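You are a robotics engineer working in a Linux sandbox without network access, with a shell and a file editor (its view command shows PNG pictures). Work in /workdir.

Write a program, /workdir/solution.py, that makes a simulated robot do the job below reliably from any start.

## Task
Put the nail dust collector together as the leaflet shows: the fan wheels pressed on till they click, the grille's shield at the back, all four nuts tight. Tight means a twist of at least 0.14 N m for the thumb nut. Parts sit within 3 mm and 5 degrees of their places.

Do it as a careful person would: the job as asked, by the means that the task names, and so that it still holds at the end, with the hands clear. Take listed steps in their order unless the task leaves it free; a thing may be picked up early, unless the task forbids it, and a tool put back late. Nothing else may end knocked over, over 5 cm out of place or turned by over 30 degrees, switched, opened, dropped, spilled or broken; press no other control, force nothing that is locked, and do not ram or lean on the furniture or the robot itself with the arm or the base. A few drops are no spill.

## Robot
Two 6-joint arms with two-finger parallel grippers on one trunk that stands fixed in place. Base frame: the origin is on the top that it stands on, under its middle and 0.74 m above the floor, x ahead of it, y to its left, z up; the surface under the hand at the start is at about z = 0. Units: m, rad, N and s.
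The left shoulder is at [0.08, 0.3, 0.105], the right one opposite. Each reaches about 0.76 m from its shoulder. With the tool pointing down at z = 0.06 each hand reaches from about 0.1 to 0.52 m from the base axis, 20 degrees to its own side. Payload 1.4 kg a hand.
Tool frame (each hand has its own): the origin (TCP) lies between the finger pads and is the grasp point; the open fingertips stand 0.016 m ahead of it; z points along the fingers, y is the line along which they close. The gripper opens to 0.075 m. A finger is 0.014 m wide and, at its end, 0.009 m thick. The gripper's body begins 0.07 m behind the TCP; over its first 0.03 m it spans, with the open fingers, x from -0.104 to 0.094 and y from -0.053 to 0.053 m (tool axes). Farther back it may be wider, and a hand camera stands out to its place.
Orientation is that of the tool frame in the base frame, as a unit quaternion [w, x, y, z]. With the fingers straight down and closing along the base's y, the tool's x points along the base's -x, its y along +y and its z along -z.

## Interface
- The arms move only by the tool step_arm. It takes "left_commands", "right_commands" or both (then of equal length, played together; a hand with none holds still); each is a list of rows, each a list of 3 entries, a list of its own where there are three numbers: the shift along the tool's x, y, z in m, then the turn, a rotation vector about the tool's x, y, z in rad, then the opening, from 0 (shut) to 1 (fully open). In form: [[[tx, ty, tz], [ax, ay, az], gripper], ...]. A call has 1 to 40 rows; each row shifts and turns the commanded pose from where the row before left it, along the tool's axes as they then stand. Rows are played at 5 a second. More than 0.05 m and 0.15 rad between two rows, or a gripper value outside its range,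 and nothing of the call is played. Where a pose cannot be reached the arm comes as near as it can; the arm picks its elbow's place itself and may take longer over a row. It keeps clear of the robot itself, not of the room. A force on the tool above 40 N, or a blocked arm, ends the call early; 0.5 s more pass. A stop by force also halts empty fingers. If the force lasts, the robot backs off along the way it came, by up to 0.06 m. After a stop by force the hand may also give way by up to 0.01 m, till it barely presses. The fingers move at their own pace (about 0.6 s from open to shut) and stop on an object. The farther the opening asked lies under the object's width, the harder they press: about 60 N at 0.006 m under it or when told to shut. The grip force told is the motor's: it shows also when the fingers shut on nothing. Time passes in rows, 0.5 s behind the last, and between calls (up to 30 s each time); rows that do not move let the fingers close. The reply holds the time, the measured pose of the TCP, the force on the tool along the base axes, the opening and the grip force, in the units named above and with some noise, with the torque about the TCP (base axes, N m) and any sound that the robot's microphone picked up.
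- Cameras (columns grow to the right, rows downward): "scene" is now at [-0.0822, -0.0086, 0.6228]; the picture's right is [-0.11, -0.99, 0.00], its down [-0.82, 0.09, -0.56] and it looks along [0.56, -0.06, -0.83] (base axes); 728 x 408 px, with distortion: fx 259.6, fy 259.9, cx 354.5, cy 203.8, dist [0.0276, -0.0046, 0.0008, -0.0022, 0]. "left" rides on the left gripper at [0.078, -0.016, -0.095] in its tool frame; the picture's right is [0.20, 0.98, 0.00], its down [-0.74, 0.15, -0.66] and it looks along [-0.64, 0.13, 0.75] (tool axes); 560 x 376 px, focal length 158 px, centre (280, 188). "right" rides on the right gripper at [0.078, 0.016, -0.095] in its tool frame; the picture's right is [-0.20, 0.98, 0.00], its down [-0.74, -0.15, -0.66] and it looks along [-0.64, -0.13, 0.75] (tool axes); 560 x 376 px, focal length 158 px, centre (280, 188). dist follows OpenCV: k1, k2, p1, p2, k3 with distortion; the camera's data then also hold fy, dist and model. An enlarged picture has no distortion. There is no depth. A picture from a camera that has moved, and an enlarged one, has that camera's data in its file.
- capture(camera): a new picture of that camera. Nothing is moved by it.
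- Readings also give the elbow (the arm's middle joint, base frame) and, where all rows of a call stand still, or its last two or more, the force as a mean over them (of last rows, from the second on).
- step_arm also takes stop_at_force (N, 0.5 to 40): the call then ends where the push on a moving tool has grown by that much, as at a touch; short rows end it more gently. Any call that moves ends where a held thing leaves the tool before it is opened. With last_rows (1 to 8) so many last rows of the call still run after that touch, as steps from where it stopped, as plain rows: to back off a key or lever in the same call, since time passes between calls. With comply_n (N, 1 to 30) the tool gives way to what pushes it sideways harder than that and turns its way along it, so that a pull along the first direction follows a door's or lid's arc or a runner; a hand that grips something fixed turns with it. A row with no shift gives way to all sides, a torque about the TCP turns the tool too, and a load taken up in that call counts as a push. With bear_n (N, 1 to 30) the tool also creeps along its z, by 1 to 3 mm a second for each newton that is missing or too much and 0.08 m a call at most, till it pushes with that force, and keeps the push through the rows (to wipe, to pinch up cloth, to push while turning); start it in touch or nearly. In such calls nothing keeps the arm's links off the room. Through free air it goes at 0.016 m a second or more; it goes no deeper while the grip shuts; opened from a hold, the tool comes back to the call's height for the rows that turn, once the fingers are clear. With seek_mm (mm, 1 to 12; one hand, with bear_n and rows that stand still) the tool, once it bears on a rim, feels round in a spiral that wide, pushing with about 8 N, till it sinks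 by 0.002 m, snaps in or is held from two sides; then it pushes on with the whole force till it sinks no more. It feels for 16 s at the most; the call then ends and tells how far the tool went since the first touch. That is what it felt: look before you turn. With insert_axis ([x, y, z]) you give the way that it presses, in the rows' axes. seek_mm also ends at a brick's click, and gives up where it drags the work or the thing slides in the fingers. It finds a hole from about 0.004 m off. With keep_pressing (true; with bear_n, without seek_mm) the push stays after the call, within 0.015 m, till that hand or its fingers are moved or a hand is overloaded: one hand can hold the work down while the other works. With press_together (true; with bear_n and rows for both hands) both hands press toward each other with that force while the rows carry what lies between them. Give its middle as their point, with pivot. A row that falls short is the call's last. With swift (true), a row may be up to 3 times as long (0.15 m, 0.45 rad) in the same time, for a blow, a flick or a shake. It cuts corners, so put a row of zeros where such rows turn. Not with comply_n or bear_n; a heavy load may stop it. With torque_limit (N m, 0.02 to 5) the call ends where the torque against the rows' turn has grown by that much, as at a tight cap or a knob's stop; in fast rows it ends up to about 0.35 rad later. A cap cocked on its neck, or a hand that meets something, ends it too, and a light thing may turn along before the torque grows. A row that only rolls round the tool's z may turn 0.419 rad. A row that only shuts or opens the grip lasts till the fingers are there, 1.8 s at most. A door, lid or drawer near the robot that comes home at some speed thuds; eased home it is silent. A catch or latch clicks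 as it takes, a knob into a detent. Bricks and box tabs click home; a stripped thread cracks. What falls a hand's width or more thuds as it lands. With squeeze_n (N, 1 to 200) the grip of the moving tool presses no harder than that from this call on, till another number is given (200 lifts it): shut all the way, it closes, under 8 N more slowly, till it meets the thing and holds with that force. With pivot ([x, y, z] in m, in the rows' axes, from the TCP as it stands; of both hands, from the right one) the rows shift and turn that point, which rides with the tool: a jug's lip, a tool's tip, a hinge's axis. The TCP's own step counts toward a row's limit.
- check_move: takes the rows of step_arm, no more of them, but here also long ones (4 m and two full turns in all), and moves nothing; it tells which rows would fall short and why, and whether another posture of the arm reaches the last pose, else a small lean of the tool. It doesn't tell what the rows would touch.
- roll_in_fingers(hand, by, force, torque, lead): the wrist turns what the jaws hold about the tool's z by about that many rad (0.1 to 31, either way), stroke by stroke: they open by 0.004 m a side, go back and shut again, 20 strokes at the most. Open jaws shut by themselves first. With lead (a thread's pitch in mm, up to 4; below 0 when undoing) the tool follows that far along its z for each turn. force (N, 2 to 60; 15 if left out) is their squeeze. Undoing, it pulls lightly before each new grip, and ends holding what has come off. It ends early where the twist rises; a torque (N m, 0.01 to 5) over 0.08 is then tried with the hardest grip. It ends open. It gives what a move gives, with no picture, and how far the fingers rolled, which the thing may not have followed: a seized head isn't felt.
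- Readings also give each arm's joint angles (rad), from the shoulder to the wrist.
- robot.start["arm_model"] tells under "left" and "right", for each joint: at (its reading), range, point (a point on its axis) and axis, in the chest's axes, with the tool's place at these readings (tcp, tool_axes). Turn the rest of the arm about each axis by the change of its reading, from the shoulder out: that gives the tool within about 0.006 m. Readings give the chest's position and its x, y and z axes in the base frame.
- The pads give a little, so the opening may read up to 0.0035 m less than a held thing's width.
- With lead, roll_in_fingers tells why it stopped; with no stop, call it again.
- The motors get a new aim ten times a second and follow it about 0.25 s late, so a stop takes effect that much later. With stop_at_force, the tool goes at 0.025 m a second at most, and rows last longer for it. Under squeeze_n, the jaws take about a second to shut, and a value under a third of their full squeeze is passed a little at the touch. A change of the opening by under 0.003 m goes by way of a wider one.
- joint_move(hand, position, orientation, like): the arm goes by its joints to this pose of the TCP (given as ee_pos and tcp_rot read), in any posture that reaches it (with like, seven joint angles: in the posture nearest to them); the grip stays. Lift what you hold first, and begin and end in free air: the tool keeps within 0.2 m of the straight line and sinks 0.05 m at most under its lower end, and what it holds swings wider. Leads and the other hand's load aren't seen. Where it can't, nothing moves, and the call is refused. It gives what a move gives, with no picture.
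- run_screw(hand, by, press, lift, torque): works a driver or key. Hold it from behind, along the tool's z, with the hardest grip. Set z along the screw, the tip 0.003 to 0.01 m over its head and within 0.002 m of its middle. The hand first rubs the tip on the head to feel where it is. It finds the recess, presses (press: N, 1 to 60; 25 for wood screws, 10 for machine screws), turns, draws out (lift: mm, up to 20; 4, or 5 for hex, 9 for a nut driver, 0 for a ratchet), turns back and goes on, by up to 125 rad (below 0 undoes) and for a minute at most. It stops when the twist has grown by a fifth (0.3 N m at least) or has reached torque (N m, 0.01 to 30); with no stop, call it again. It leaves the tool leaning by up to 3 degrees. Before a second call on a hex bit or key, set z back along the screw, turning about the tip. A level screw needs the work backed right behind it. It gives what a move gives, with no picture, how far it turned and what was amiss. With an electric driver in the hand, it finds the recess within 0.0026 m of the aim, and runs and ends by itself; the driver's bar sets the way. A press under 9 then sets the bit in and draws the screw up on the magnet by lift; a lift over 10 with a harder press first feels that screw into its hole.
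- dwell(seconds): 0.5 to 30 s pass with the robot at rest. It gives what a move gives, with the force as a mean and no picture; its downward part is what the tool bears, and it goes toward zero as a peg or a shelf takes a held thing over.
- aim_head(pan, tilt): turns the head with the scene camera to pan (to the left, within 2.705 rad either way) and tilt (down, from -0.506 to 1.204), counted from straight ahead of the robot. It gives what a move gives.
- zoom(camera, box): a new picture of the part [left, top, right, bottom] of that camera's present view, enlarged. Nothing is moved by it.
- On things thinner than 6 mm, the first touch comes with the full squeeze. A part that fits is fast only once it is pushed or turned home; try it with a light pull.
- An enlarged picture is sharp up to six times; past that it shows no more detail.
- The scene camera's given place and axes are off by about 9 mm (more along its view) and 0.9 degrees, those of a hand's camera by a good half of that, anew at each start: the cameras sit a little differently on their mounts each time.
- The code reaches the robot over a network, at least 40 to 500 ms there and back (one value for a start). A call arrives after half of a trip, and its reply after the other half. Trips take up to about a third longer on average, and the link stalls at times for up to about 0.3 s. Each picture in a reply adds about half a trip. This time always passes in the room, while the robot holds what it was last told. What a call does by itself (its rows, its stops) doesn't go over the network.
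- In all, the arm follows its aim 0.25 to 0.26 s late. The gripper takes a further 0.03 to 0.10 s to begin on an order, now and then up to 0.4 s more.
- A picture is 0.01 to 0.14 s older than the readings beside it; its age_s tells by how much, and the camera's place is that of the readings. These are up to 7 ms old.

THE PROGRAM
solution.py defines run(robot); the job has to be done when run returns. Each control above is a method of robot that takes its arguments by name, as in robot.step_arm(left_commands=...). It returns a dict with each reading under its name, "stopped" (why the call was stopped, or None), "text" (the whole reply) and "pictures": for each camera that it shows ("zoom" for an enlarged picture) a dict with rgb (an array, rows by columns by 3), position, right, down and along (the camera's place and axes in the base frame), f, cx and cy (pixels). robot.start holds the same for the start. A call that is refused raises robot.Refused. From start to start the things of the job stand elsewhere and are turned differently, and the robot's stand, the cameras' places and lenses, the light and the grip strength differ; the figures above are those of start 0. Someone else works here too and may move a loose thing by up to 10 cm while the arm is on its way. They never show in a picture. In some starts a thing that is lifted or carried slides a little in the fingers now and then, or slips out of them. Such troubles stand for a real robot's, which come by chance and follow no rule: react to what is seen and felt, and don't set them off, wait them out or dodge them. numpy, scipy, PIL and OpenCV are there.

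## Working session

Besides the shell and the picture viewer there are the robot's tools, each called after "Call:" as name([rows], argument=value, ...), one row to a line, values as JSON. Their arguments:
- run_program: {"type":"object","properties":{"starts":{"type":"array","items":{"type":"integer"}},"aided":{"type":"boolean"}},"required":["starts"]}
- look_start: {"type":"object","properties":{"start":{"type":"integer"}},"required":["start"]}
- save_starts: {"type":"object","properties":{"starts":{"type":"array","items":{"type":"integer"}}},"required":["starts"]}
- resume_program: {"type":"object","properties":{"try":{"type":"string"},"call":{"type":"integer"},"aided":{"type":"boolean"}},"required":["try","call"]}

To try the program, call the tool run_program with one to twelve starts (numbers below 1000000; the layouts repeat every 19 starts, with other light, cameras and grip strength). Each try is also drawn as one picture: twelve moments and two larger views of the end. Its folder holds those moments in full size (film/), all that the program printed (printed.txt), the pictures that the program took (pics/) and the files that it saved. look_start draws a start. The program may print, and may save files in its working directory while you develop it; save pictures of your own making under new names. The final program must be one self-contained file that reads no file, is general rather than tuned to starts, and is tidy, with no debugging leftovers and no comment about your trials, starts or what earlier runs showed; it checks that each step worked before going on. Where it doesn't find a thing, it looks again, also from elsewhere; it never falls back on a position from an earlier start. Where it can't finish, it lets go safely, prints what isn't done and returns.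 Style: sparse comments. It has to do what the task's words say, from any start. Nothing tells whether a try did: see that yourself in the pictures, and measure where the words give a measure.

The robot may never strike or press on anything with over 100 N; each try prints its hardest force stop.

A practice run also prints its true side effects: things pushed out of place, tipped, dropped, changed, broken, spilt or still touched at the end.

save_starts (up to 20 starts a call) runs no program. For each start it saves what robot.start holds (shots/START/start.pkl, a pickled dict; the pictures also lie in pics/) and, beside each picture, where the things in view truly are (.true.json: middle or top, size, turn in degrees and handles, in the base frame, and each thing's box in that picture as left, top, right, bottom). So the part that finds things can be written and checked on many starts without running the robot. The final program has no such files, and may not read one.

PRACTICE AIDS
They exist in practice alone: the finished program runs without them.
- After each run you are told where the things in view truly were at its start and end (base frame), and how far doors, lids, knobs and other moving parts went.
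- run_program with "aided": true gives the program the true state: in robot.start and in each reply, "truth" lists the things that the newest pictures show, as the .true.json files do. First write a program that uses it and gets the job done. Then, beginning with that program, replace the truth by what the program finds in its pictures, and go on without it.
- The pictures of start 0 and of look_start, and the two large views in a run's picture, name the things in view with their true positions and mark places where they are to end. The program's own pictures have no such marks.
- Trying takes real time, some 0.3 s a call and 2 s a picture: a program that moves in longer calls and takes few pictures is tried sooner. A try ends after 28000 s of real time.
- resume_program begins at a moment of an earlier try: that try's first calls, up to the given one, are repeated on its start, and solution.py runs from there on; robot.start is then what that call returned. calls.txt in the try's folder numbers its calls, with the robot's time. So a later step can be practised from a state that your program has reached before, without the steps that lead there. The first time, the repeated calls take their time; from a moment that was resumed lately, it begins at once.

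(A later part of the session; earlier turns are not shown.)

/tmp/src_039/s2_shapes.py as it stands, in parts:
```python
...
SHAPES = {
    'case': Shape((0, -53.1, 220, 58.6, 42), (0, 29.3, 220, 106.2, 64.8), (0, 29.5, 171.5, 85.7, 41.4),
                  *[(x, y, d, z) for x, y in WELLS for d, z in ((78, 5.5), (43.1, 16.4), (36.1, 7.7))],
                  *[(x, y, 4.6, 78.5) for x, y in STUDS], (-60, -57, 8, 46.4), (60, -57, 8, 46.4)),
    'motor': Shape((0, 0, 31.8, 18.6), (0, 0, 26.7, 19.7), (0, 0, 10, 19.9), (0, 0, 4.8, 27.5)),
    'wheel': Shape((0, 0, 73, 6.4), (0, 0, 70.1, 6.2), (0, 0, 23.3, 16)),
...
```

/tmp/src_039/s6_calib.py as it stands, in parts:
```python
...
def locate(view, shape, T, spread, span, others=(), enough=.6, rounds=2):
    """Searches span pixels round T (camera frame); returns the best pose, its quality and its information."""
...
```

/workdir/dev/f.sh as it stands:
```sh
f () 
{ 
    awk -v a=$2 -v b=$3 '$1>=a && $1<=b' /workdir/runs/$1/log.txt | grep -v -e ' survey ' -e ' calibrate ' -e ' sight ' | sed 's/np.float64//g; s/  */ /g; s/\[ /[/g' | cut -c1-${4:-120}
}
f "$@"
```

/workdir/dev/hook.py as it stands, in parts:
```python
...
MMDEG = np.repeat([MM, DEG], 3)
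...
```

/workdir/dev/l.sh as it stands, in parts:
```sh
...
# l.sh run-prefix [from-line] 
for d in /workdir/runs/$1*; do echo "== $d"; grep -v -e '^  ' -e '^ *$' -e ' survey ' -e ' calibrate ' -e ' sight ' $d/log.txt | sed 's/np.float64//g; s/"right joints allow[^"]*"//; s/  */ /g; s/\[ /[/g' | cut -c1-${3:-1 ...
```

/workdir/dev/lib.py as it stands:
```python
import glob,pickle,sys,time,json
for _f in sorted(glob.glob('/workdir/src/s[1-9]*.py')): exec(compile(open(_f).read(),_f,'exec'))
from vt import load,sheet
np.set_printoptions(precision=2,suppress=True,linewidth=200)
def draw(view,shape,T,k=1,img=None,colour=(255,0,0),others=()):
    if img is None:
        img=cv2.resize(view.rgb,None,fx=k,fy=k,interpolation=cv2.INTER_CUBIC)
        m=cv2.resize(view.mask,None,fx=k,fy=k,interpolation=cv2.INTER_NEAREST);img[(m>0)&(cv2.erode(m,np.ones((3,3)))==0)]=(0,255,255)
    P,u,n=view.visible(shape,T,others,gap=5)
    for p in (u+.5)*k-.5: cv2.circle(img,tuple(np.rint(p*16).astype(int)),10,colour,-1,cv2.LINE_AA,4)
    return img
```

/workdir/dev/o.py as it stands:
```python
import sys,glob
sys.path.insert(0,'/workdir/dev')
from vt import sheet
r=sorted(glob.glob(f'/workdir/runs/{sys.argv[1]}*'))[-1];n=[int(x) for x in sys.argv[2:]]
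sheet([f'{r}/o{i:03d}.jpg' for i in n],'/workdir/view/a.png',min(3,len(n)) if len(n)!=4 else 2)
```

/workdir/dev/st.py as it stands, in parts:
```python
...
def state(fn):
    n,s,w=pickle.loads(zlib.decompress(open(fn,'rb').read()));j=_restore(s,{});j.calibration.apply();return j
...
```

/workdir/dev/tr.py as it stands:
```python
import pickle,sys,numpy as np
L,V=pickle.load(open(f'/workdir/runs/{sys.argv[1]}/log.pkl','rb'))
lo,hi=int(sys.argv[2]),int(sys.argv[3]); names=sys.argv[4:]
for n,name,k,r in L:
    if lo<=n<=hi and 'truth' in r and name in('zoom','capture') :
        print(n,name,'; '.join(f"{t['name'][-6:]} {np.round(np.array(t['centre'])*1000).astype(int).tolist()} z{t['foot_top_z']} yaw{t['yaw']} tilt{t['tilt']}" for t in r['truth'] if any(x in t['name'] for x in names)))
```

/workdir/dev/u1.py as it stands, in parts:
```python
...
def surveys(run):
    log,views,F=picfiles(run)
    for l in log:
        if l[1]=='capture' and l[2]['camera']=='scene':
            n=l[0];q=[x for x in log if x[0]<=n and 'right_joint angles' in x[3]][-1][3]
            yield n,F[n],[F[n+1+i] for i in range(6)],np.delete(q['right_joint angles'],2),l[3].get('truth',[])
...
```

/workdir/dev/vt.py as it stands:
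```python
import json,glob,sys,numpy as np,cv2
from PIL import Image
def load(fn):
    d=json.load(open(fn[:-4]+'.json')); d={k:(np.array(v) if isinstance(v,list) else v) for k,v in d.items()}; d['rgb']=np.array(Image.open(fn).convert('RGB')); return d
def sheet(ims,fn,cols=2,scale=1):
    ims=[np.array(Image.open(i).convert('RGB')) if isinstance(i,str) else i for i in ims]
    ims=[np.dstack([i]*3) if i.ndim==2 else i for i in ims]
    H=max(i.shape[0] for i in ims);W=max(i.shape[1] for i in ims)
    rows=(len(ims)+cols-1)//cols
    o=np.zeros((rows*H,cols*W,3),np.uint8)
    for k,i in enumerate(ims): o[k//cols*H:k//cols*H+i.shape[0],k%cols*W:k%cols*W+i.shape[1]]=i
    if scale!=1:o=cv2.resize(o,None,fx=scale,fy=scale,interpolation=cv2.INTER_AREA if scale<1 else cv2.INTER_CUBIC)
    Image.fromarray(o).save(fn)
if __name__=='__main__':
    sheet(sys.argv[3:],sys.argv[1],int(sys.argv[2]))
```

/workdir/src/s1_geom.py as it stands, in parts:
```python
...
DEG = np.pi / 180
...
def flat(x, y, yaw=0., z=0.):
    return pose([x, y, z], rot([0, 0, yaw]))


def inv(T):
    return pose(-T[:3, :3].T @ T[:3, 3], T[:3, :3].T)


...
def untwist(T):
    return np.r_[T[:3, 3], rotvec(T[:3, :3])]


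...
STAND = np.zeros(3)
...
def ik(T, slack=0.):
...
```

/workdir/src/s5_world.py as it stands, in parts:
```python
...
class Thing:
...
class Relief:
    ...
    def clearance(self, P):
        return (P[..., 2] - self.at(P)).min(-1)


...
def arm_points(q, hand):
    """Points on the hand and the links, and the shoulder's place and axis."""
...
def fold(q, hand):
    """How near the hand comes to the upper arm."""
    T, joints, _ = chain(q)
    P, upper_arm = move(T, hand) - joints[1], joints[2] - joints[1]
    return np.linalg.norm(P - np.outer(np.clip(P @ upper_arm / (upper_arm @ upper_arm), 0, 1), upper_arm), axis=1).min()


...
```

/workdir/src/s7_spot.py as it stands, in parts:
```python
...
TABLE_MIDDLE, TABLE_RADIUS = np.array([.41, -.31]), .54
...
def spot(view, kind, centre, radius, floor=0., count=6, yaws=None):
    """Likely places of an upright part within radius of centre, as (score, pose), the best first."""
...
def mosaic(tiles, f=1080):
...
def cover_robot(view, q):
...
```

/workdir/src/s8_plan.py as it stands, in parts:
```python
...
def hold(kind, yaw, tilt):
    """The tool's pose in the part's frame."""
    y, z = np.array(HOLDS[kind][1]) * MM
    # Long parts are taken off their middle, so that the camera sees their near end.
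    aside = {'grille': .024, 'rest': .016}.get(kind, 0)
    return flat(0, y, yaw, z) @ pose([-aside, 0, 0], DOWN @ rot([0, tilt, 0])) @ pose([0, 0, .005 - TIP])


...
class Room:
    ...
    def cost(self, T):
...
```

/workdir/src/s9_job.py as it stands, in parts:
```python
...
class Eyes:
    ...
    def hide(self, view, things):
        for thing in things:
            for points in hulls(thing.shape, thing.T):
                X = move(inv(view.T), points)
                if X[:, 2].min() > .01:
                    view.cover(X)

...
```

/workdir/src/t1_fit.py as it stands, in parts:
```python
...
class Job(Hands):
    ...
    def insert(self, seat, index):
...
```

View /workdir/view/a.png

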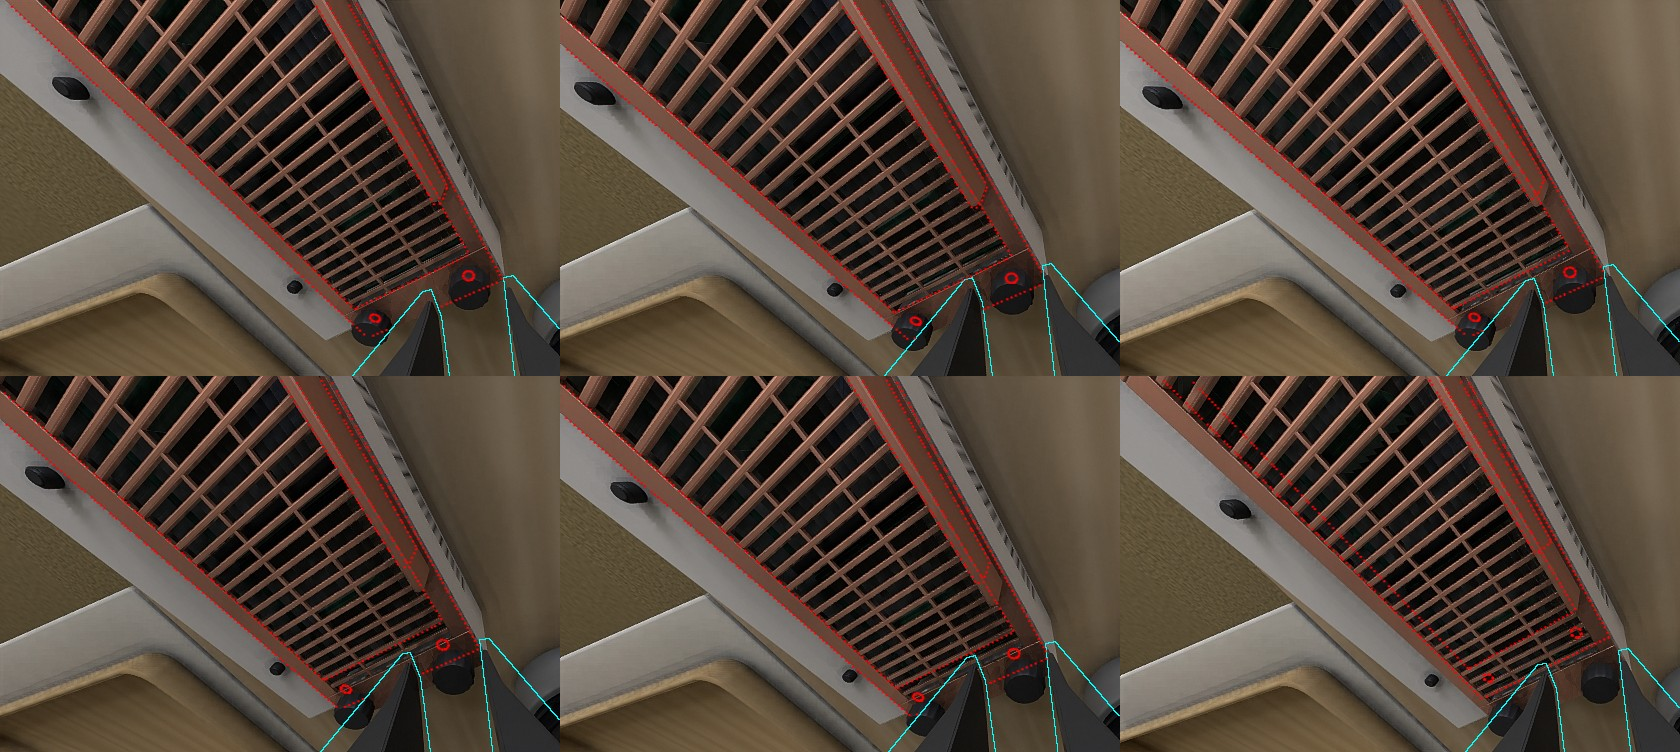

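```bash
cd /workdir && bash dev/f.sh 040_start29 560 790 170 | grep -v -e settled; python3 dev/tr.py 040_start29 560 814 grille | cut -c1-160 | head -40
```

```text
562 919s measure filter 0.55 [-2.6 1. -1.6 0.3 -0.8 -0. ] #108
562 919s fetch filter [506.5 -490.6] [(0.3), (0.3), (1.3)] 
568 938s measure filter 0.67 [-0.9 0.8 -0.1 0.9 -0.2 -0.2] #109
572 944s at grasp filter 1.2 [-0. 0.6 -0.6 -0. 0.4 -0.1] [0.3 0.2 -1.4 1.3 0.2 0.4] 
573 946s grip 4.7 49.7 [-0. -0. 1.9 0. 0.4 -0. ] 
575 947s held 1 0.65 [0.4 -0.5 -0.8 0. -1.2 -0. ] #110
575 947s turn 0.0 
581 966s held 1 0.6 [-0.9 1.2 0.2 0.3 1.5 0. ] #111
582 966s measure case 0.69 [-0.1 -2.1 2.2 -0.3 -0. -0.2] #112
589 977s held 0.4 0.59 [-0. -0.1 0.2 -0.2 0. -0.1] #113
590 977s measure case 0.68 [0.1 -0. 2.7 -0.4 -0.2 -0. ] #114
590 977s hover [-0.2 0.3 22.3 0.2 -0.3 -0.2] 
591 981s dipped [0.2 -1.4 13. -1.5 -0.3 0.1] [-1.5, -1.7, 0.1] 
592 982s lowered [-0.2 -0.7 6.7 -1.2 -0.1 0.1] [0.4, 3.2, 1.0] 
593 983s lowered [0.1 -0.6 4.1 -1.2 -0.1 0.1] [1.1, 3.6, 1.5] 
594 984s lowered [0.2 -0.4 2.8 -0.9 -0. -0. ] [2.2, 5.8, 6.0] 
595 985s lowered [0.2 -0.3 2.5 -0.9 0.2 -0. ] [3.3, 7.4, 7.4] 
599 989s measure case 0.7 [0.2 1.5 3.8 -0.2 -1. 0.2] #115
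600 989s measure filter 0.7 [-0.8 0.6 -1.8 -0.4 0.2 -0.2] #116
600 989s seated filter 0.7 [-0.8 0.6 -1.8 -0.4 0.2 -0.2] 
600 989s CHECKPOINT 7 
614 989s fetch grille [202.7 -207. ] [(3.4), (3.5)] 
619 999s measure case 0.83 [0.3 -0.8 3.4 -0.5 -0.8 -0. ] #117
620 999s measure case 0.83 [0. -0. 3.4 -0.6 -0.8 0. ] #118
624 1003s measure grille 0.82 [-1.2 0.3 -2.3 -0. -0.2 0.1] #119
628 1012s at grasp grille 0.9 [-8.6 15.2 -18.7 -4.7 -1.6 -0.4] [-1. -0. -1.4 1. -0.1 -0.6] 
629 1013s grip 0.0 38.1 [-3.7 0. -17.3 -0. -0.3 -0. ] 
630 1015s TROUBLE the grille slipped out 
643 1026s measure case 0.82 [-1.5 1.7 -0.1 0. 0. -0.3] #120
662 1026s fetch grille [194.5 -202.7] [(4.4)] 
667 1046s measure case 0.86 [1.7 -1.6 3.5 -0.6 -0.9 0.3] #121
668 1046s measure case 0.86 [-0.1 -0.1 3.5 -0.6 -0.8 0. ] #122
672 1051s measure grille 0.77 [2.5 -0.7 -2.4 0.2 -0.3 0.5] #123
675 1058s at grasp grille 1.1 [-6.3 14.5 -19. -4.5 -1.7 -0.8] [-0.1 -0.7 -0.9 0.8 0.4 0.1] 
676 1059s grip 0.0 39.2 [1.8 0. -17.4 -0. 1. -0. ] 
677 1060s TROUBLE the grille slipped out 
690 1072s measure case 0.82 [-1.6 1.7 -0.1 0. 0. -0.3] #124
700 1072s fetch grille [189.9 -190.7] [(2.5), (2.6), (3.2)] 
705 1090s measure case 0.84 [1.6 -2.3 3.7 -0.7 -0.8 0.3] #125
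706 1090s measure case 0.87 [-0. 0. 3.8 -0.6 -0.8 0. ] #126
710 1095s measure grille 0.81 [1.8 -1.7 -2.2 -0.2 -0.4 0.2] #127
714 1103s at grasp grille 1.0 [-3.7 18.1 -19.2 -5. -0.6 -0.4] [-0.2 -0.3 -0.6 0.3 0.5 0.1] 
715 1104s grip 0.0 39.1 [0.3 0. -17.9 -0. 0.8 -0. ] 
716 1106s TROUBLE the grille slipped out 
729 1117s measure case 0.8 [-1.5 2.2 -0.1 0. 0. -0.3] #128
737 1117s fetch grille [189.2 -185.2] [(2.9), (2.0), (3.1)] 
742 1136s measure case 0.85 [1.5 -1.9 2.8 -0.5 -1.2 0.3] #129
743 1136s measure case 0.67 [-0.5 -0.3 2.3 -0.5 -0.8 -0.2] #130
747 1141s measure grille 0.68 [1.4 -1.8 -1.7 0.3 -0.8 0.1] #131
750 1148s at grasp grille 1.0 [-3.7 -14.6 -20. 6.1 -2.1 0.7] [0.6 -0.5 -0.8 0.7 0.6 0.8] 
751 1149s grip 0.0 38.2 [1.5 -0. -17.7 0. -0.2 0. ] 
752 1150s TROUBLE the grille slipped out 
765 1164s measure case 0.84 [-1. 2.2 -0.2 0. -0. 0. ] #132
765 1164s fetch grille [199.4 -183.5] [(1.2), (2.0), (1.2)] 
770 1182s measure case 0.82 [1.3 -2.3 3. -0.6 -1.2 0.3] #133
771 1182s measure case 0.75 [-0.6 -0.2 2.4 -0.6 -0.7 -0.2] #134
775 1186s measure grille 0.69 [1.3 -1.8 -1.3 0. -0.7 0.3] #135
778 1192s at grasp grille 1.1 [-1. -12.5 -16.9 3.5 -0.5 -0.4] [0.2 -0.4 -0.2 0.2 0.5 0.5] 
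779 1193s STOPPED step_arm stopped in row 1 (right hand): the force on the tool passed its limit at 40 N (the readings are from after the stop); the commanded pose is now
779 1193s grip 0.0 0.1 [2.2 -0. -18.4 0. 0.6 -0. ] 
780 1194s TROUBLE the grille slipped out 
562 zoom grille [203, -208, 14] z[0.0, 0.028] yaw140.0 tilt0
568 zoom grille [203, -208, 14] z[0.0, 0.028] yaw140.0 tilt0
575 zoom grille [203, -208, 14] z[0.0, 0.028] yaw140.0 tilt0
581 zoom grille [203, -208, 14] z[0.0, 0.028] yaw140.0 tilt0
582 zoom grille [203, -208, 14] z[0.0, 0.028] yaw140.0 tilt0
589 zoom grille [203, -208, 14] z[0.0, 0.028] yaw140.0 tilt0
590 zoom grille [203, -208, 14] z[0.0, 0.028] yaw140.0 tilt0
599 zoom grille [203, -208, 14] z[0.0, 0.028] yaw140.0 tilt0
600 zoom grille [203, -208, 14] z[0.0, 0.028] yaw140.0 tilt0
619 zoom grille [203, -208, 14] z[0.0, 0.028] yaw140.0 tilt0
620 zoom grille [203, -208, 14] z[0.0, 0.028] yaw140.0 tilt0
624 zoom grille [203, -208, 14] z[0.0, 0.028] yaw140.0 tilt0
637 capture grille [194, -200, 14] z[0.0, 0.028] yaw139.0 tilt0
638 zoom grille [194, -200, 14] z[0.0, 0.028] yaw139.0 tilt0
639 zoom grille [194, -200, 14] z[0.0, 0.028] yaw139.0 tilt0
640 zoom grille [194, -200, 14] z[0.0, 0.028] yaw139.0 tilt0
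641 zoom grille [194, -200, 14] z[0.0, 0.028] yaw139.0 tilt0
642 zoom grille [194, -200, 14] z[0.0, 0.028] yaw139.0 tilt0
643 zoom grille [194, -200, 14] z[0.0, 0.028] yaw139.0 tilt0
667 zoom grille [194, -200, 14] z[0.0, 0.028] yaw139.0 tilt0
668 zoom grille [194, -200, 14] z[0.0, 0.028] yaw139.0 tilt0
672 zoom grille [194, -200, 14] z[0.0, 0.028] yaw139.0 tilt0
684 capture grille [190, -188, 14] z[0.0, 0.028] yaw138.0 tilt0
685 zoom grille [190, -188, 14] z[0.0, 0.028] yaw138.0 tilt0
686 zoom grille [190, -188, 14] z[0.0, 0.028] yaw138.0 tilt0
687 zoom grille [190, -188, 14] z[0.0, 0.028] yaw138.0 tilt0
688 zoom grille [190, -188, 14] z[0.0, 0.028] yaw138.0 tilt0
689 zoom grille [190, -188, 14] z[0.0, 0.028] yaw138.0 tilt0
690 zoom grille [190, -188, 14] z[0.0, 0.028] yaw138.0 tilt0
705 zoom grille [190, -188, 14] z[0.0, 0.028] yaw138.0 tilt0
706 zoom grille [190, -188, 14] z[0.0, 0.028] yaw138.0 tilt0
710 zoom grille [190, -188, 14] z[0.0, 0.028] yaw138.0 tilt0
723 capture grille [189, -183, 14] z[0.0, 0.028] yaw135.0 tilt0
724 zoom grille [189, -183, 14] z[0.0, 0.028] yaw135.0 tilt0
725 zoom grille [189, -183, 14] z[0.0, 0.028] yaw135.0 tilt0
726 zoom grille [189, -183, 14] z[0.0, 0.028] yaw135.0 tilt0
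727 zoom grille [189, -183, 14] z[0.0, 0.028] yaw135.0 tilt0
728 zoom grille [189, -183, 14] z[0.0, 0.028] yaw135.0 tilt0
729 zoom grille [189, -183, 14] z[0.0, 0.028] yaw135.0 tilt0
742 zoom grille [189, -183, 14] z[0.0, 0.028] yaw135.0 tilt0
```

```bash
cd /workdir && python3 dev/o.py 040_start29 119 123 127 131 && python3 - <<'EOF'
import os,sys; os.chdir('/workdir'); sys.path.insert(0,'dev')
from st import *
L,V=pickle.load(open('runs/040_start29/log.pkl','rb'))
for n,name,k,r in L:
    if 622<=n<=630 and 'right_joint angles' in r: print(n,name,len(k.get('right_commands',[])),np.delete(r['right_joint angles'],2).round(3),r['right_ee_pos'],r['right_wrist_force'],r['text'][:0])
EOF
bash dev/f.sh 040_start29 400 480 170
```

```text
622 step_arm 7 [ 0.37 -0.57  2.42  1.26  1.58  1.04] [0.1549, -0.2255, 0.0759] [-0.9, 3.3, -0.1] 
623 step_arm 2 [ 0.36 -0.57  2.42  1.26  1.58  1.04] [0.155, -0.2261, 0.0758] [-0.6, 2.2, -0.1] 
625 step_arm 3 [ 0.37 -0.79  2.54  1.09  1.6   1.06] [0.174, -0.2209, 0.0687] [1.0, -1.6, 1.6] 
626 step_arm 6 [ 0.36 -0.76  2.6   1.04  1.58  1.05] [0.1692, -0.2206, 0.0503] [-1.1, -1.4, 2.1] 
627 step_arm 6 [ 0.35 -0.77  2.6   1.04  1.58  1.03] [0.1685, -0.2214, 0.0505] [-1.7, 1.2, 5.1] 
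628 step_arm 5 [ 0.34 -0.57  2.54  1.06  1.56  1.02] [0.1697, -0.22, 0.0454] [-0.9, -0.7, 23.4] 
629 step_arm 1 [ 0.35 -0.57  2.55  1.06  1.55  1.03] [0.1653, -0.2174, 0.0438] [-0.6, -4.3, 21.4] 
630 step_arm 4 [ 0.35 -0.56  2.52  1.16  1.56  1.02] [0.1507, -0.2255, 0.0511] [-1.5, -2.9, -3.4] 
400 645s measure filter 0.6 [-1.3 -0.5 -1.5 0.5 -0.2 0.3] #79
402 649s pressed [-2.9 3.7 -5. ] 
403 653s dragged [-92.3 105.3 -0. ] [-90.4 102.9 -0. ] 
406 656s measure filter 0.6 [-1.9 0.6 -1.7 2. 1.4 -0.1] #80
407 656s stow filter 2.3 [516.8 -384.4] [428.7 -269.5] 
411 663s measure filter 0.77 [-1.8 1.5 -0.9 -0. 0.1 0.4] #81
415 670s at grasp filter 0.6 [-0.8 -1. -1. 0.6 -0.4 0. ] [0. -0.1 -1. 0.5 0.3 0.2] 
416 671s grip 4.4 50.2 [-0.1 0. 2.7 0. -0. 0. ] 
421 678s put [2.9 -1.9 0.1 -0.1 -0.6 0.3] 
424 682s bring guard inf [((7.4), None), ((9.4), 'grille')] [0. 0.1 -0. ] 
428 691s measure guard 0.85 [-4.3 2.1 -0.5 0.9 0.9 -0.3] #82
430 697s pressed [0.4 5.6 -6.9] 
431 702s dragged [37.1 135. -0. ] [38.9 141.2 -0. ] 
434 704s measure guard 0.84 [-0.8 -1.8 -2.2 -0.2 0.4 1.1] #83
434 704s bring guard 6.0 [((5.4), None), ((3.4), 'grille'), ((7.5), 'filter'), ((7.4), 'nut'), ((7.4), 'nut'), ((7.4), 'nut')] [-0.1 0.1 -0. ] 
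436 704s stow grille 9.9 [407.4 -436.1] [202.2 -206.8] 
440 719s measure grille 0.8 [3.2 -0.6 -2.2 0.4 0.1 0.3] #84
444 727s at grasp grille 1.3 [0.2 0.1 1.4 -0.1 -0. -0.2] [0.3 -0.2 -0.7 0.4 0.3 0.5] 
445 728s grip 3.3 50.2 [0.2 0. 1.1 -0. -0.1 -0. ] 
453 739s put [-0.5 -0.2 -3.1 -0.1 -0.4 -0.1] 
456 743s bring guard 6.0 [((1.4), None)] [-0.1 0.1 -0. ] 
460 762s measure guard 0.84 [-3.1 -0. -0.6 0.1 0.5 -0.4] #85
462 768s pressed [-5. 1.2 -7.9] 
463 773s dragged [-129.6 53. -0. ] [-132.5 56.6 0. ] 
466 776s measure guard 0.68 [0.3 -0.6 1.3 -0. -0. 0.5] #86
466 776s fetch guard [467.7 -467.1] [(0.0), (1.0), (2.0)] 
471 785s measure guard 0.89 [-2. -1.9 -1.2 0.6 0.3 -0. ] #87
475 792s at grasp guard 1.0 [1. 0.7 1.8 -0.1 0.2 -0.1] [0.2 0.1 -1.1 0.9 0.2 0.4] 
476 794s grip 4.6 50.3 [-0.4 -0. 1.9 -0. -0.1 -0. ] 
478 795s held 1 0.75 [-0.3 0.1 -0.3 -0. -0. -0. ] #88
478 795s turn 0.5 
```

View /workdir/view/a.png

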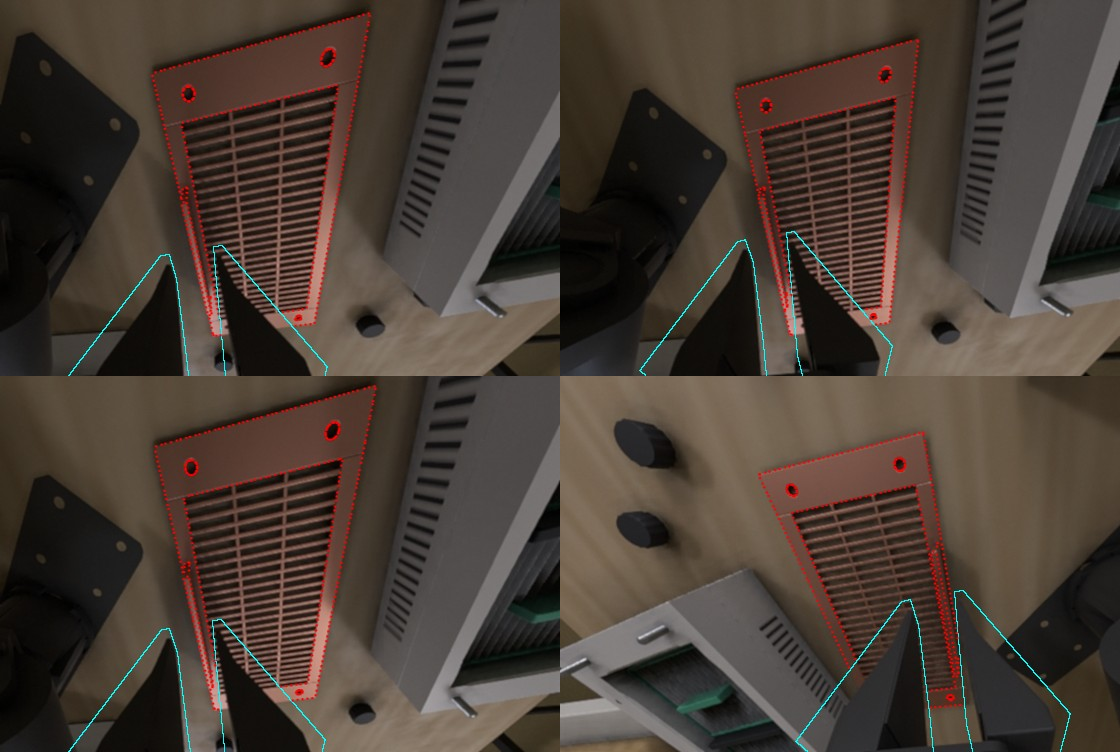

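```bash
cd /workdir && grep -E "survey motor|bring|stow|fetch|search|case place" runs/040_start39/log.txt | sed 's/np.float64//g' | cut -c1-200 | head -24; python3 dev/tr.py 040_start39 0 200 motor | cut -c1-170 | awk 'NR%12==1' | head; echo; for r in runs/03[89]_start1 runs/03[89]_start20; do grep -E "survey motor|fetch motor|bring motor" $r/log.txt | sed 's/np.float64//g' | cut -c1-200 | head -8; done; echo; grep -E "survey guard|search" runs/040_start31/log.txt | sed 's/np.float64//g' | cut -c1-200 | head -20
```

```text
9 7s survey motor [((0.29), 336.0, -58.0)] 
44 69s survey motor [((0.3), 327.0, -62.0)] 
44 69s case place 0.33 40 142 ['motor', 'nut', 'nut'] 1.3 
45 69s stow motor 2.7 [327.4 -61.6] [187.6  68.5] 
62 106s stow nut 3.7 [297.9  30.6] [154.3 119.5] 
79 129s stow nut 5.7 [387.1 -93.4] [128.5  43.2] 
106 169s survey motor [((0.34), 184.0, 65.0)] 
106 169s case place 0.33 40 142 [] 1.3 
147 249s survey motor [((0.35), 186.0, 67.0)] 
147 249s fetch motor [186.1  67.4] [(1.7), (1.7), (1.7)] 
196 331s survey motor [] 
200 351s search motor [ 0.2 -0.3] [((0.31), 142.0, -328.0)] #27
201 351s bring motor inf [((6.0), None)] [ 0.   0.1 -0. ] 
216 379s survey motor [] 
226 394s survey motor [] 
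230 413s search motor [ 0.2 -0.3] [((0.35), 142.0, -328.0)] #30
231 413s bring motor inf [((6.1), None)] [ 0.   0.1 -0. ] 
246 441s survey motor [] 
256 457s survey motor [] 
260 476s search motor [ 0.2 -0.3] [((0.34), 142.0, -328.0)] #33
261 476s bring motor inf [((6.1), None)] [ 0.   0.1 -0. ] 
276 501s survey motor [] 
286 517s survey motor [] 
290 539s search motor [ 0.2 -0.3] [((0.28), 142.0, -328.0)] #36
3 capture  motor [143, -325, 14] z[0.0, 0.028] yaw-25.0 tilt0;  motor [332, -60, 14] z[0.0, 0.028] yaw15.0 tilt0
38 capture  motor [143, -325, 14] z[0.0, 0.028] yaw-25.0 tilt0;  motor [332, -60, 14] z[0.0, 0.028] yaw15.0 tilt0
102 zoom  motor [143, -325, 14] z[0.0, 0.028] yaw-25.0 tilt0;  motor [189, 69, 14] z[0.0, 0.028] yaw63.0 tilt0
144 zoom  motor [143, -325, 14] z[0.0, 0.028] yaw-25.0 tilt0;  motor [189, 69, 14] z[0.0, 0.028] yaw63.0 tilt0
185 zoom  motor [143, -325, 14] z[0.0, 0.028] yaw-25.0 tilt0;  motor [333, -136, 21] z[0.007, 0.035] yaw123.0 tilt0

9 7s survey motor [((0.32), 345.0, -64.0)] 
38 71s survey motor [((0.3), 327.0, -60.0)] 
89 159s survey motor [((0.34), 184.0, 70.0)] 
124 224s survey motor [((0.33), 185.0, 69.0)] 
124 224s fetch motor [184.9  69.3] [(1.6), (1.7), (1.7)] 
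412 734s survey motor [] 
431 759s bring motor inf [((2.2), None)] [ 0.  0. -0.] 
448 784s fetch motor [ 141.8 -327.5] [] 

9 7s survey guard [((0.36), 586.0, -665.0)] 
44 70s survey guard [((0.38), 578.0, -691.0)] 
72 114s survey guard [((0.36), 578.0, -691.0)] 
113 187s survey guard [] 
290 427s survey guard [] 
294 444s search guard [ 0.2 -0.3] [] #57
298 452s search guard [ 0.4 -0. ] [] #58
302 458s search guard [ 0.1 -0.1] [] #59
306 463s search guard [0.2 0. ] [] #60
310 467s search guard [ 0.3 -0.2] [] #61
314 473s search guard [ 0.3 -0.4] [] #62
318 478s search guard [ 0.6 -0.3] [] #63
322 482s search guard [ 0.6 -0.5] [] #64
335 494s survey guard [] 
345 508s survey guard [] 
349 526s search guard [ 0.2 -0.3] [] #67
353 534s search guard [ 0.4 -0. ] [] #68
357 540s search guard [ 0.1 -0.1] [] #69
361 545s search guard [0.2 0. ] [] #70
365 550s search guard [ 0.3 -0.2] [] #71grep: runs/03[89]_start20/log.txt: No such file or directory
```

View /workdir/runs/040_start39/film.png

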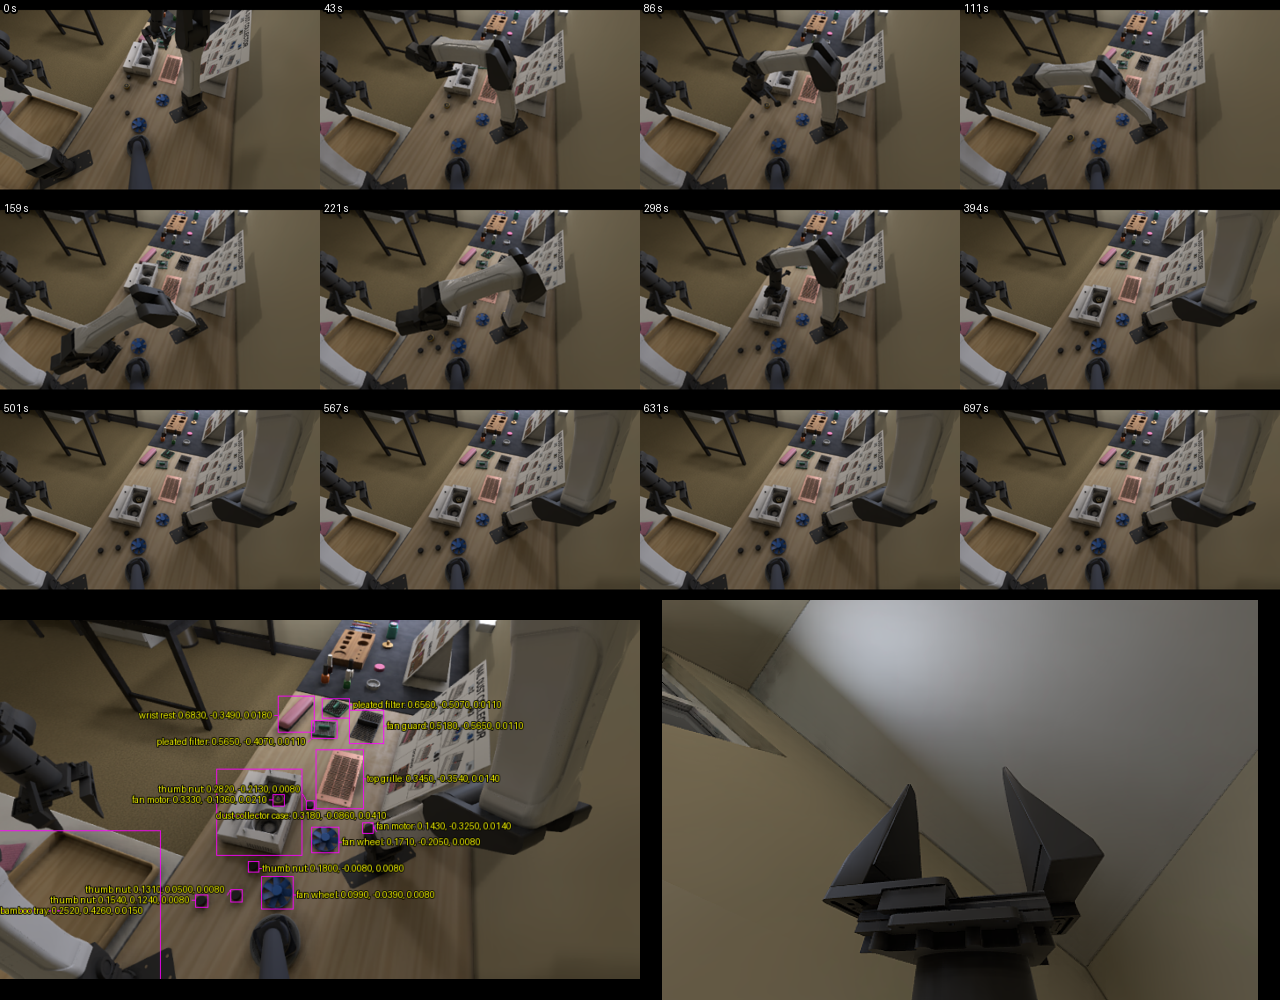

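```bash
cd /workdir && bash dev/f.sh 038_start1 410 480 170 | head -20; python3 - <<'EOF'
import os,sys; os.chdir('/workdir'); sys.path.insert(0,'dev')
from st import *
L,V=pickle.load(open('runs/040_start39/log.pkl','rb'))
for n,name,k,r in L:
    if 199<=n<=204: print(n,name,r['text'][:400] if name=='check_move' else '')
print(sorted(glob.glob('runs/040_start39/state*')))
j=state(sorted(glob.glob('runs/040_start39/state*'))[-1])
t=Thing('motor',flat(.142,-.328));j.things.append(t)
print(STAND)
room=j.room(t,.022)
for tilt in range(-48,49,8):
    row=[]
    for yaw in range(0,360,15):
        T=t.T@hold('motor',yaw*DEG,tilt*DEG);q=ik(T)
        if q is None: row.append('  .  ');continue
        c=room.cost(T);P=arm_points(q,room.hand)[0]
        row.append(f'{c:5.1f}' if c<99 else f'f{fold(q,room.hand)*1000:3.0f} ' if fold(q,room.hand)<.03 else f'c{room.tight.clearance(P)*1000:4.0f}')
    print(tilt,''.join(row))
EOF
```

```text
412 734s measure case 0.69 [-1. -0.4 0.1 0. -0. -0.2] #89
415 759s search motor [0.2 -0.3] [((0.21), 142.0, -328.0)] #90
431 759s bring motor inf [((2.2), None)] [0. 0. -0.] 
434 774s measure motor 0.57 [0.3 1.4 -2.2 -0.2 1.6 -0.5] #91
436 781s pressed [20.6 -10.2 61.5] 
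437 782s dragged [6.1 39.5 -0. ] [0. 0. 0.] 
440 784s measure motor 0.82 [-0.4 -0.9 -2.3 -0.1 0.1 -0.2] #92
448 784s fetch motor [141.8 -327.5] [] 
456 784s stow motor 4.5 [141.8 -327.5] [407.8 -260.8] 
459 790s measure motor 0.84 [-1.4 0.8 -1.2 0. 0.5 -0.1] #93
477 807s stow motor 4.5 [140.5 -326.7] [407.8 -260.8] 
480 812s measure motor 0.59 [59.4 -4.7 4.5 -2.8 -10.4 1.9] #94
199 step_arm 
200 capture 
201 check_move right hand would fall short: row 8, 9, 10 (row 8: the arm would meet the robot's body; short by 0.037 m and 0.314 rad; no clear posture reaches the last pose from here; it does with the tool turned by [-0.017, 0.244, -0.087] rad about the base axes)
202 check_move right hand would fall short: row 8, 9, 10 (row 8: the arm would meet the robot's body; short by 0.062 m and 0.611 rad; another posture of the arm reaches the last pose)
203 check_move right hand would fall short: row 8, 9, 10 (row 8: the arm would meet the robot's body; short by 0.064 m and 0.628 rad; no clear posture reaches the last pose from here; it does with the tool turned by [0.0, 0.105, -0.244] rad about the base axes)
204 step_arm 
['runs/040_start39/state147.z', 'runs/040_start39/state186.z']
[-0. -0. -0.]
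-48   .    .    .    .    .    .    .    .    .    .    .    .    .    .    .    .    .    .    .    .    .    .    .    .  
-40   .    .    .    .    .    .    .    .    .    .    .    .    .    .    .    .    .    .    .    .  f  6   .    .    .  
-32 f  9 f  6 f 14 f 13   .    .    .    .    .    .    .    .    .    .    .    .    .    .    .  f 12 f 14 f  4 f  9 f  2 
-24 f  6 f  9 f  4 f 20 f 13   .    .    .    .    .    .    .    .    .    .    .    .  f 19 f 14 f 19 f  0 f  8 f 16 f  6 
-16 f 11 f 13 f 10 f 15 f 15 f 16 f 12   .    .    .    .    .    .    .    .    .  f 14 f 15 f 17 f 14 f 12 f 21 f 15 f  8 
-8 f 11 f  1 f 19 f 11 f 20 f 14 f 14 f  5   .    .    .    .    .    .    .  f  4 f 17 f 14 f 19 f 11 f 22 c -19f 15 f  8 
0 f 12 f 10 f 17 f 15 f 18 f 17 f 18 f  6 f 16   .    .    .    .    .  f 15 f  7 f 17 f 18 f 16 f 17 f 30 c -20f 15 f  5 
8 f 14 f  6 f 22 f 23 f 18 f 22 f 17 f 14 f  6 f 13   .    .    .  f 14 f  7 f 15 f 16 f 23 f 18 f 26 c -67c -29f 18 f  9 
16 f 15 f  7 f 21 c   1f 22 f 22 f 19 f 14 f  7 f  8   .    .    .    .    .    .    .  f 21 f 24 c-114c -81c -38f 16 f  8 
24 f 21 f  7 f 21   4.6c -74f 22 f 21 f  9 f 11 f  4   .    .    .    .    .    .    .  f 23 c-160c-131c -96c -47f 22 f 18 
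32 f 29 f 18 f 19 c  -5c -75f 26 f 20 f 13 f  9 f 17   .    .    .    .    .    .    .    .  c-193c-149c-111c -56f 30 f 28 
40 c -16f 27 f 23 f 28 c  -9c -86f 23 f  9 f 13 f 16   .    .    .    .    .    .    .    .  c-211c-168c-125c -82c -36c  -6
48 c -34c -20f 28 f 27 c -23c -89f 29 f 14 f  9 f 23   .    .    .    .    .    .    .    .  c-224c-186c-143c -85c -45c -20
```

```bash
cd /workdir && cat > /tmp/a.py <<'EOF'
import os,sys; os.chdir('/workdir'); sys.path.insert(0,'dev')
from u1 import *
run='runs/040_start31';j=state(sorted(glob.glob(run+'/state*'),key=lambda x:int(x.split('state')[1][:-2]))[-1])
S=list(surveys(run));print([s[0] for s in S])
n,w,tiles,q,truth=S[4];view=mosaic([load(f) for f in tiles]);view.T=j.eye;cover_robot(view,q);j.hide(view,[j.leaflet,j.case])
print(untwist(j.leaflet.T)/MMDEG)
for sc,T in spot(view,'guard',TABLE_MIDDLE,TABLE_RADIUS,count=3):
    seen,ql,_=locate(view,SHAPES['guard'],inv(view.T)@T,[.008,.008,.002,.004,.004,.06],20,rounds=1);print(sc,untwist(T)/MMDEG,ql,untwist(view.T@seen)/MMDEG)
im=view.rgb.copy();im[(view.mask > 0) & (cv2.erode(view.mask, np.ones((3, 3))) == 0)] = (0, 255, 255)
o=cv2.imread(run+'/o064.jpg')[...,::-1]
im=im[0:500,500:1200];im=np.hstack([im,cv2.resize(o,(745,500))])
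sheet([im],1)
EOF
python3 /tmp/a.py
```

```text
[3, 38, 66, 107, 284, 329, 339, 384, 394, 439, 449, 494, 504, 549, 559]
[ 242.24 -585.9     0.      0.      0.    137.72]
0.5316264629364014 [ 774.64 -677.47    0.      0.      0.     45.  ] 0.26684603824803227 [ 787.77 -642.1     6.6     0.75   -1.41   47.52]
0.515110194683075 [ 870.75 -581.36    0.      0.      0.     45.  ] 0.3465639229563961 [ 871.46 -579.75   -2.54    0.12    0.04   44.91]
0.47849714756011963 [ 361.95 -403.28    0.      0.      0.    135.  ] 0.5665828125877774 [ 365.16 -407.12   16.97   -2.03   -0.31  136.85]
```

View /workdir/view/a.png

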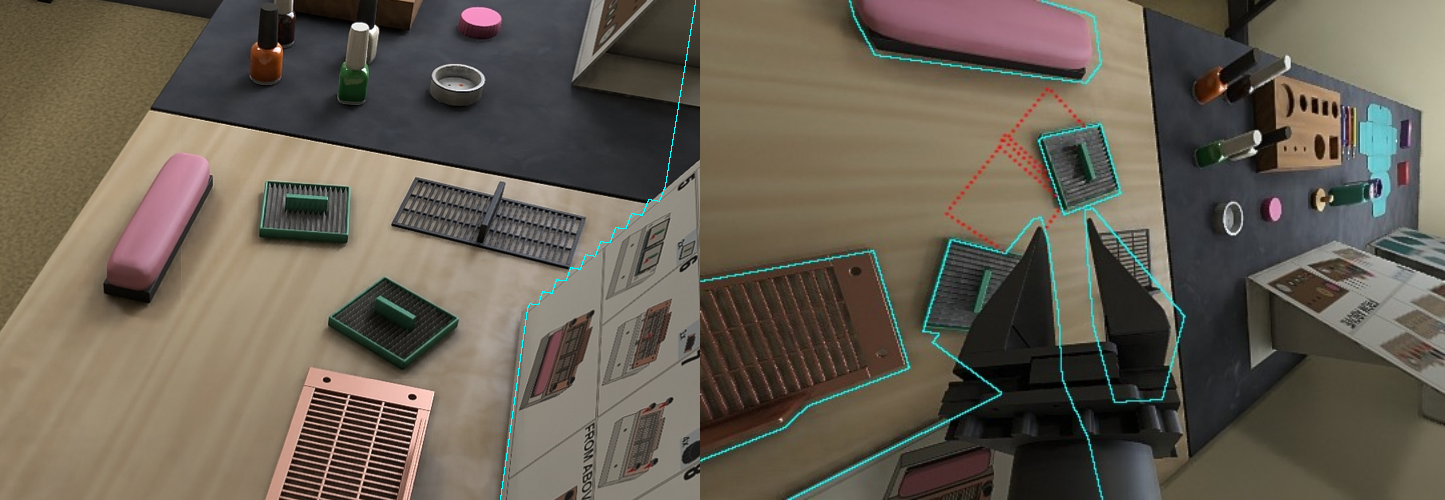

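```bash
cd /workdir && grep real runs/040_*/log.txt; bash dev/f.sh 040_start29 170 252 130 | grep -v -e settled -e lowered -e "measure case"| head -60; echo; bash dev/f.sh 040_start36 265 282 150; echo;  bash dev/f.sh 040_start37 105 130 150; echo; bash dev/f.sh 040_start41 345 385 150
```

```text
runs/040_start29/log.txt:814 1247s real 1686 cpu 288 
runs/040_start31/log.txt:603 901s real 1275 cpu 208 
runs/040_start34/log.txt:1214 2295s real 3363 cpu 276 
runs/040_start35/log.txt:1050 1986s real 3135 cpu 317 
runs/040_start36/log.txt:1092 2353s real 3747 cpu 392 
runs/040_start37/log.txt:1671 2817s real 4478 cpu 492 
runs/040_start38/log.txt:1233 2295s real 3682 cpu 267 
runs/040_start39/log.txt:359 696s real 1093 cpu 258 
runs/040_start40/log.txt:71 113s real 213 cpu 48 
runs/040_start41/log.txt:1292 2217s real 3589 cpu 338 
runs/040_start42/log.txt:1070 2154s real 3401 cpu 276 
runs/040_start44/log.txt:1122 2128s real 3335 cpu 238 
172 284s at grasp motor 1.1 [0.2 0.3 1.2 -0. 0.2 -0.2] [0.4 -0.3 -1.1 0.7 0.6 0.7] 
173 285s grip 30.3 50.0 [0.5 0. 1.7 -0. 0.3 -0. ] 
175 286s held 1 0.61 [1.1 0.1 -1. 0.4 1.7 -0.3] #18
175 286s turn 3.7 
180 293s held 1 0.56 [-0.4 -0.2 0.4 -0.4 -0.2 0.2] #19
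189 308s held 0.4 0.6 [0.4 0.1 -0.2 0.5 -0.5 -0.2] #21
190 308s hover [-1.3 0.5 10. -0.1 0.9 -0.1] 
196 318s held 0.4 0.61 [-0.3 -0. 0.4 -0.1 -0.3 0. ] #23
197 318s hover [-0.7 -0.4 11.2 -0.5 0.1 -0.3] 
198 321s dipped [-2.5 2. 3.2 1. 1. -0.1] [-4.9, -2.3, -0.3] 
204 327s measure motor 0.82 [-1.6 -0.7 -0.3 -0.5 0.5 0.1] #26
204 327s seated motor 0.82 [-1.6 -0.7 -0.3 -0.5 0.5 0.1] 
204 327s CHECKPOINT 1 
204 327s fetch motor [408.8 -82. ] [(3.3), (3.3), (3.4)] 
208 334s measure motor 0.74 [5.7 0.1 -4.3 0.2 -0.2 0.6] #27
212 341s at grasp motor 0.2 [0.2 -0.8 1.8 -0. 0.1 0. ] [0.2 -0.6 -0.7 0.5 0.4 0.5] 
213 342s grip 30.2 49.7 [0.3 -0. 1.8 -0. 0.2 0. ] 
215 344s held 1 0.57 [-0.6 -0.1 1.5 -0.2 -0.2 -0. ] #28
215 344s turn 3.1 
220 351s held 1 0.6 [-0.2 -0. 0.3 0.1 0. -0.2] #29
229 366s held 0.4 0.59 [-0. 0. 0. 0.1 -0. -0.2] #31
230 366s hover [1.1 -1.1 10.7 -0.1 0.1 -0.2] 
234 374s held 0.4 0.48 [-0.1 -0. 0.2 0.3 -0.4 -0.2] #33
235 374s hover [-0.3 1.1 10.8 0.9 0.2 -0. ] 
242 388s held 0.4 0.34 [-0.4 0. 0.3 0.2 0.7 0.1] #35
242 388s held 1 0.34 [0.1 -0. -0.7 -1. 2.8 -0.3] #36
242 388s held 5 0.36 [0. 0. -0.6 -0.3 2.6 0.1] #37
242 388s held 3 0.35 [0.1 0. -0.7 -0.9 2.8 -0.5] #38
242 388s held 3 0.29 [-4.7 -0.9 4.2 -1.3 8. 0.3] #39
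247 403s put [0.9 1.6 -0.2 0.2 -0.6 -0.4] 
250 406s TROUBLE the motor did not go in 

270 469s fetch wheel [177.9 -272.3] [(1.1), (1.4), (1.4)] 
274 482s measure wheel 0.7 [0.5 -0.7 -3.8 0.2 0.7 -0. ] #45
277 487s at grasp wheel 0.7 [-8.7 3. -11. -2.3 -5.4 0.3] [0.5 -0.7 -0.8 0.8 0.6 0.5] 
278 489s grip 0.0 39.6 [-8.5 0. -10.4 -0. -5.2 0. ] 
281 493s TROUBLE the fingers missed the wheel 

108 147s measure case 0.69 [-0.1 0. -0.1 0.1 -0. 0. ] #10
108 147s case place 0.33 55 133 ['nut'] 0.5 
118 147s stow nut 8.8 [106.6 -59.9] [249.9 -306.1] 
122 169s measure nut 0.64 [1.1 2.5 6. 1. -0.7 0.3] #11
125 173s at grasp nut 0.7 [0.6 -0.3 1.5 -0.3 0.3 -0.2] [0.3 -0.3 -0.5 0.4 0.6 0.7] 
126 174s grip 0.0 42.9 [0.3 0. 1.6 -0. 0.2 -0. ] 
129 178s TROUBLE the fingers missed the nut 

345 495s lowered [0.1 0.8 1.4 0.8 -0.1 0.3] [0.0, 3.1, 1.4] 
346 496s lowered [-0.1 0.6 0.4 0.5 -0.1 0.4] [1.6, 4.5, 4.5] 
347 497s lowered [-0.2 0.3 0.2 0.5 -0.1 0.2] [1.5, 3.9, 5.8] 
351 500s measure case 0.71 [-0.6 0.4 1.8 0. -0.2 0.1] #62
352 500s measure guard 0.78 [-0.1 -2. 0.2 -0.2 -0.4 0.1] #63
352 500s seated guard 0.78 [-0.1 -2. 0.2 -0.2 -0.4 0.1] 
352 500s CHECKPOINT 5 
352 500s bring filter 6.5 [((1.6), None)] [-0.1 -0. -0. ] 
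356 510s measure filter 0.67 [-3.6 -2.7 -1.6 -0.4 0.9 -0.1] #64
358 513s pressed [-5.3 3.8 -12.8] 
359 516s dragged [-78.9 -13.1 -0. ] [-66.9 -7.1 0. ] 
362 519s measure filter 0.13 [31.7 4.5 5.7 -2.3 -6.7 16.5] #65
363 519s refind filter [] #66
363 519s TROUBLE the filter is not where it was 
376 534s measure case 0.85 [-0.5 -0.4 -0.4 0. 0. -0.1] #67
376 534s fetch filter [576.5 -419.2] [(3.5)] 
379 553s fell short [0.3 0. -0.9 -3.6 0.4 0.1] 
383 556s fell short [0.3 0. -0.4 -2.5 0.4 -0. ] 
384 557s TROUBLE the arm does not get there 
```

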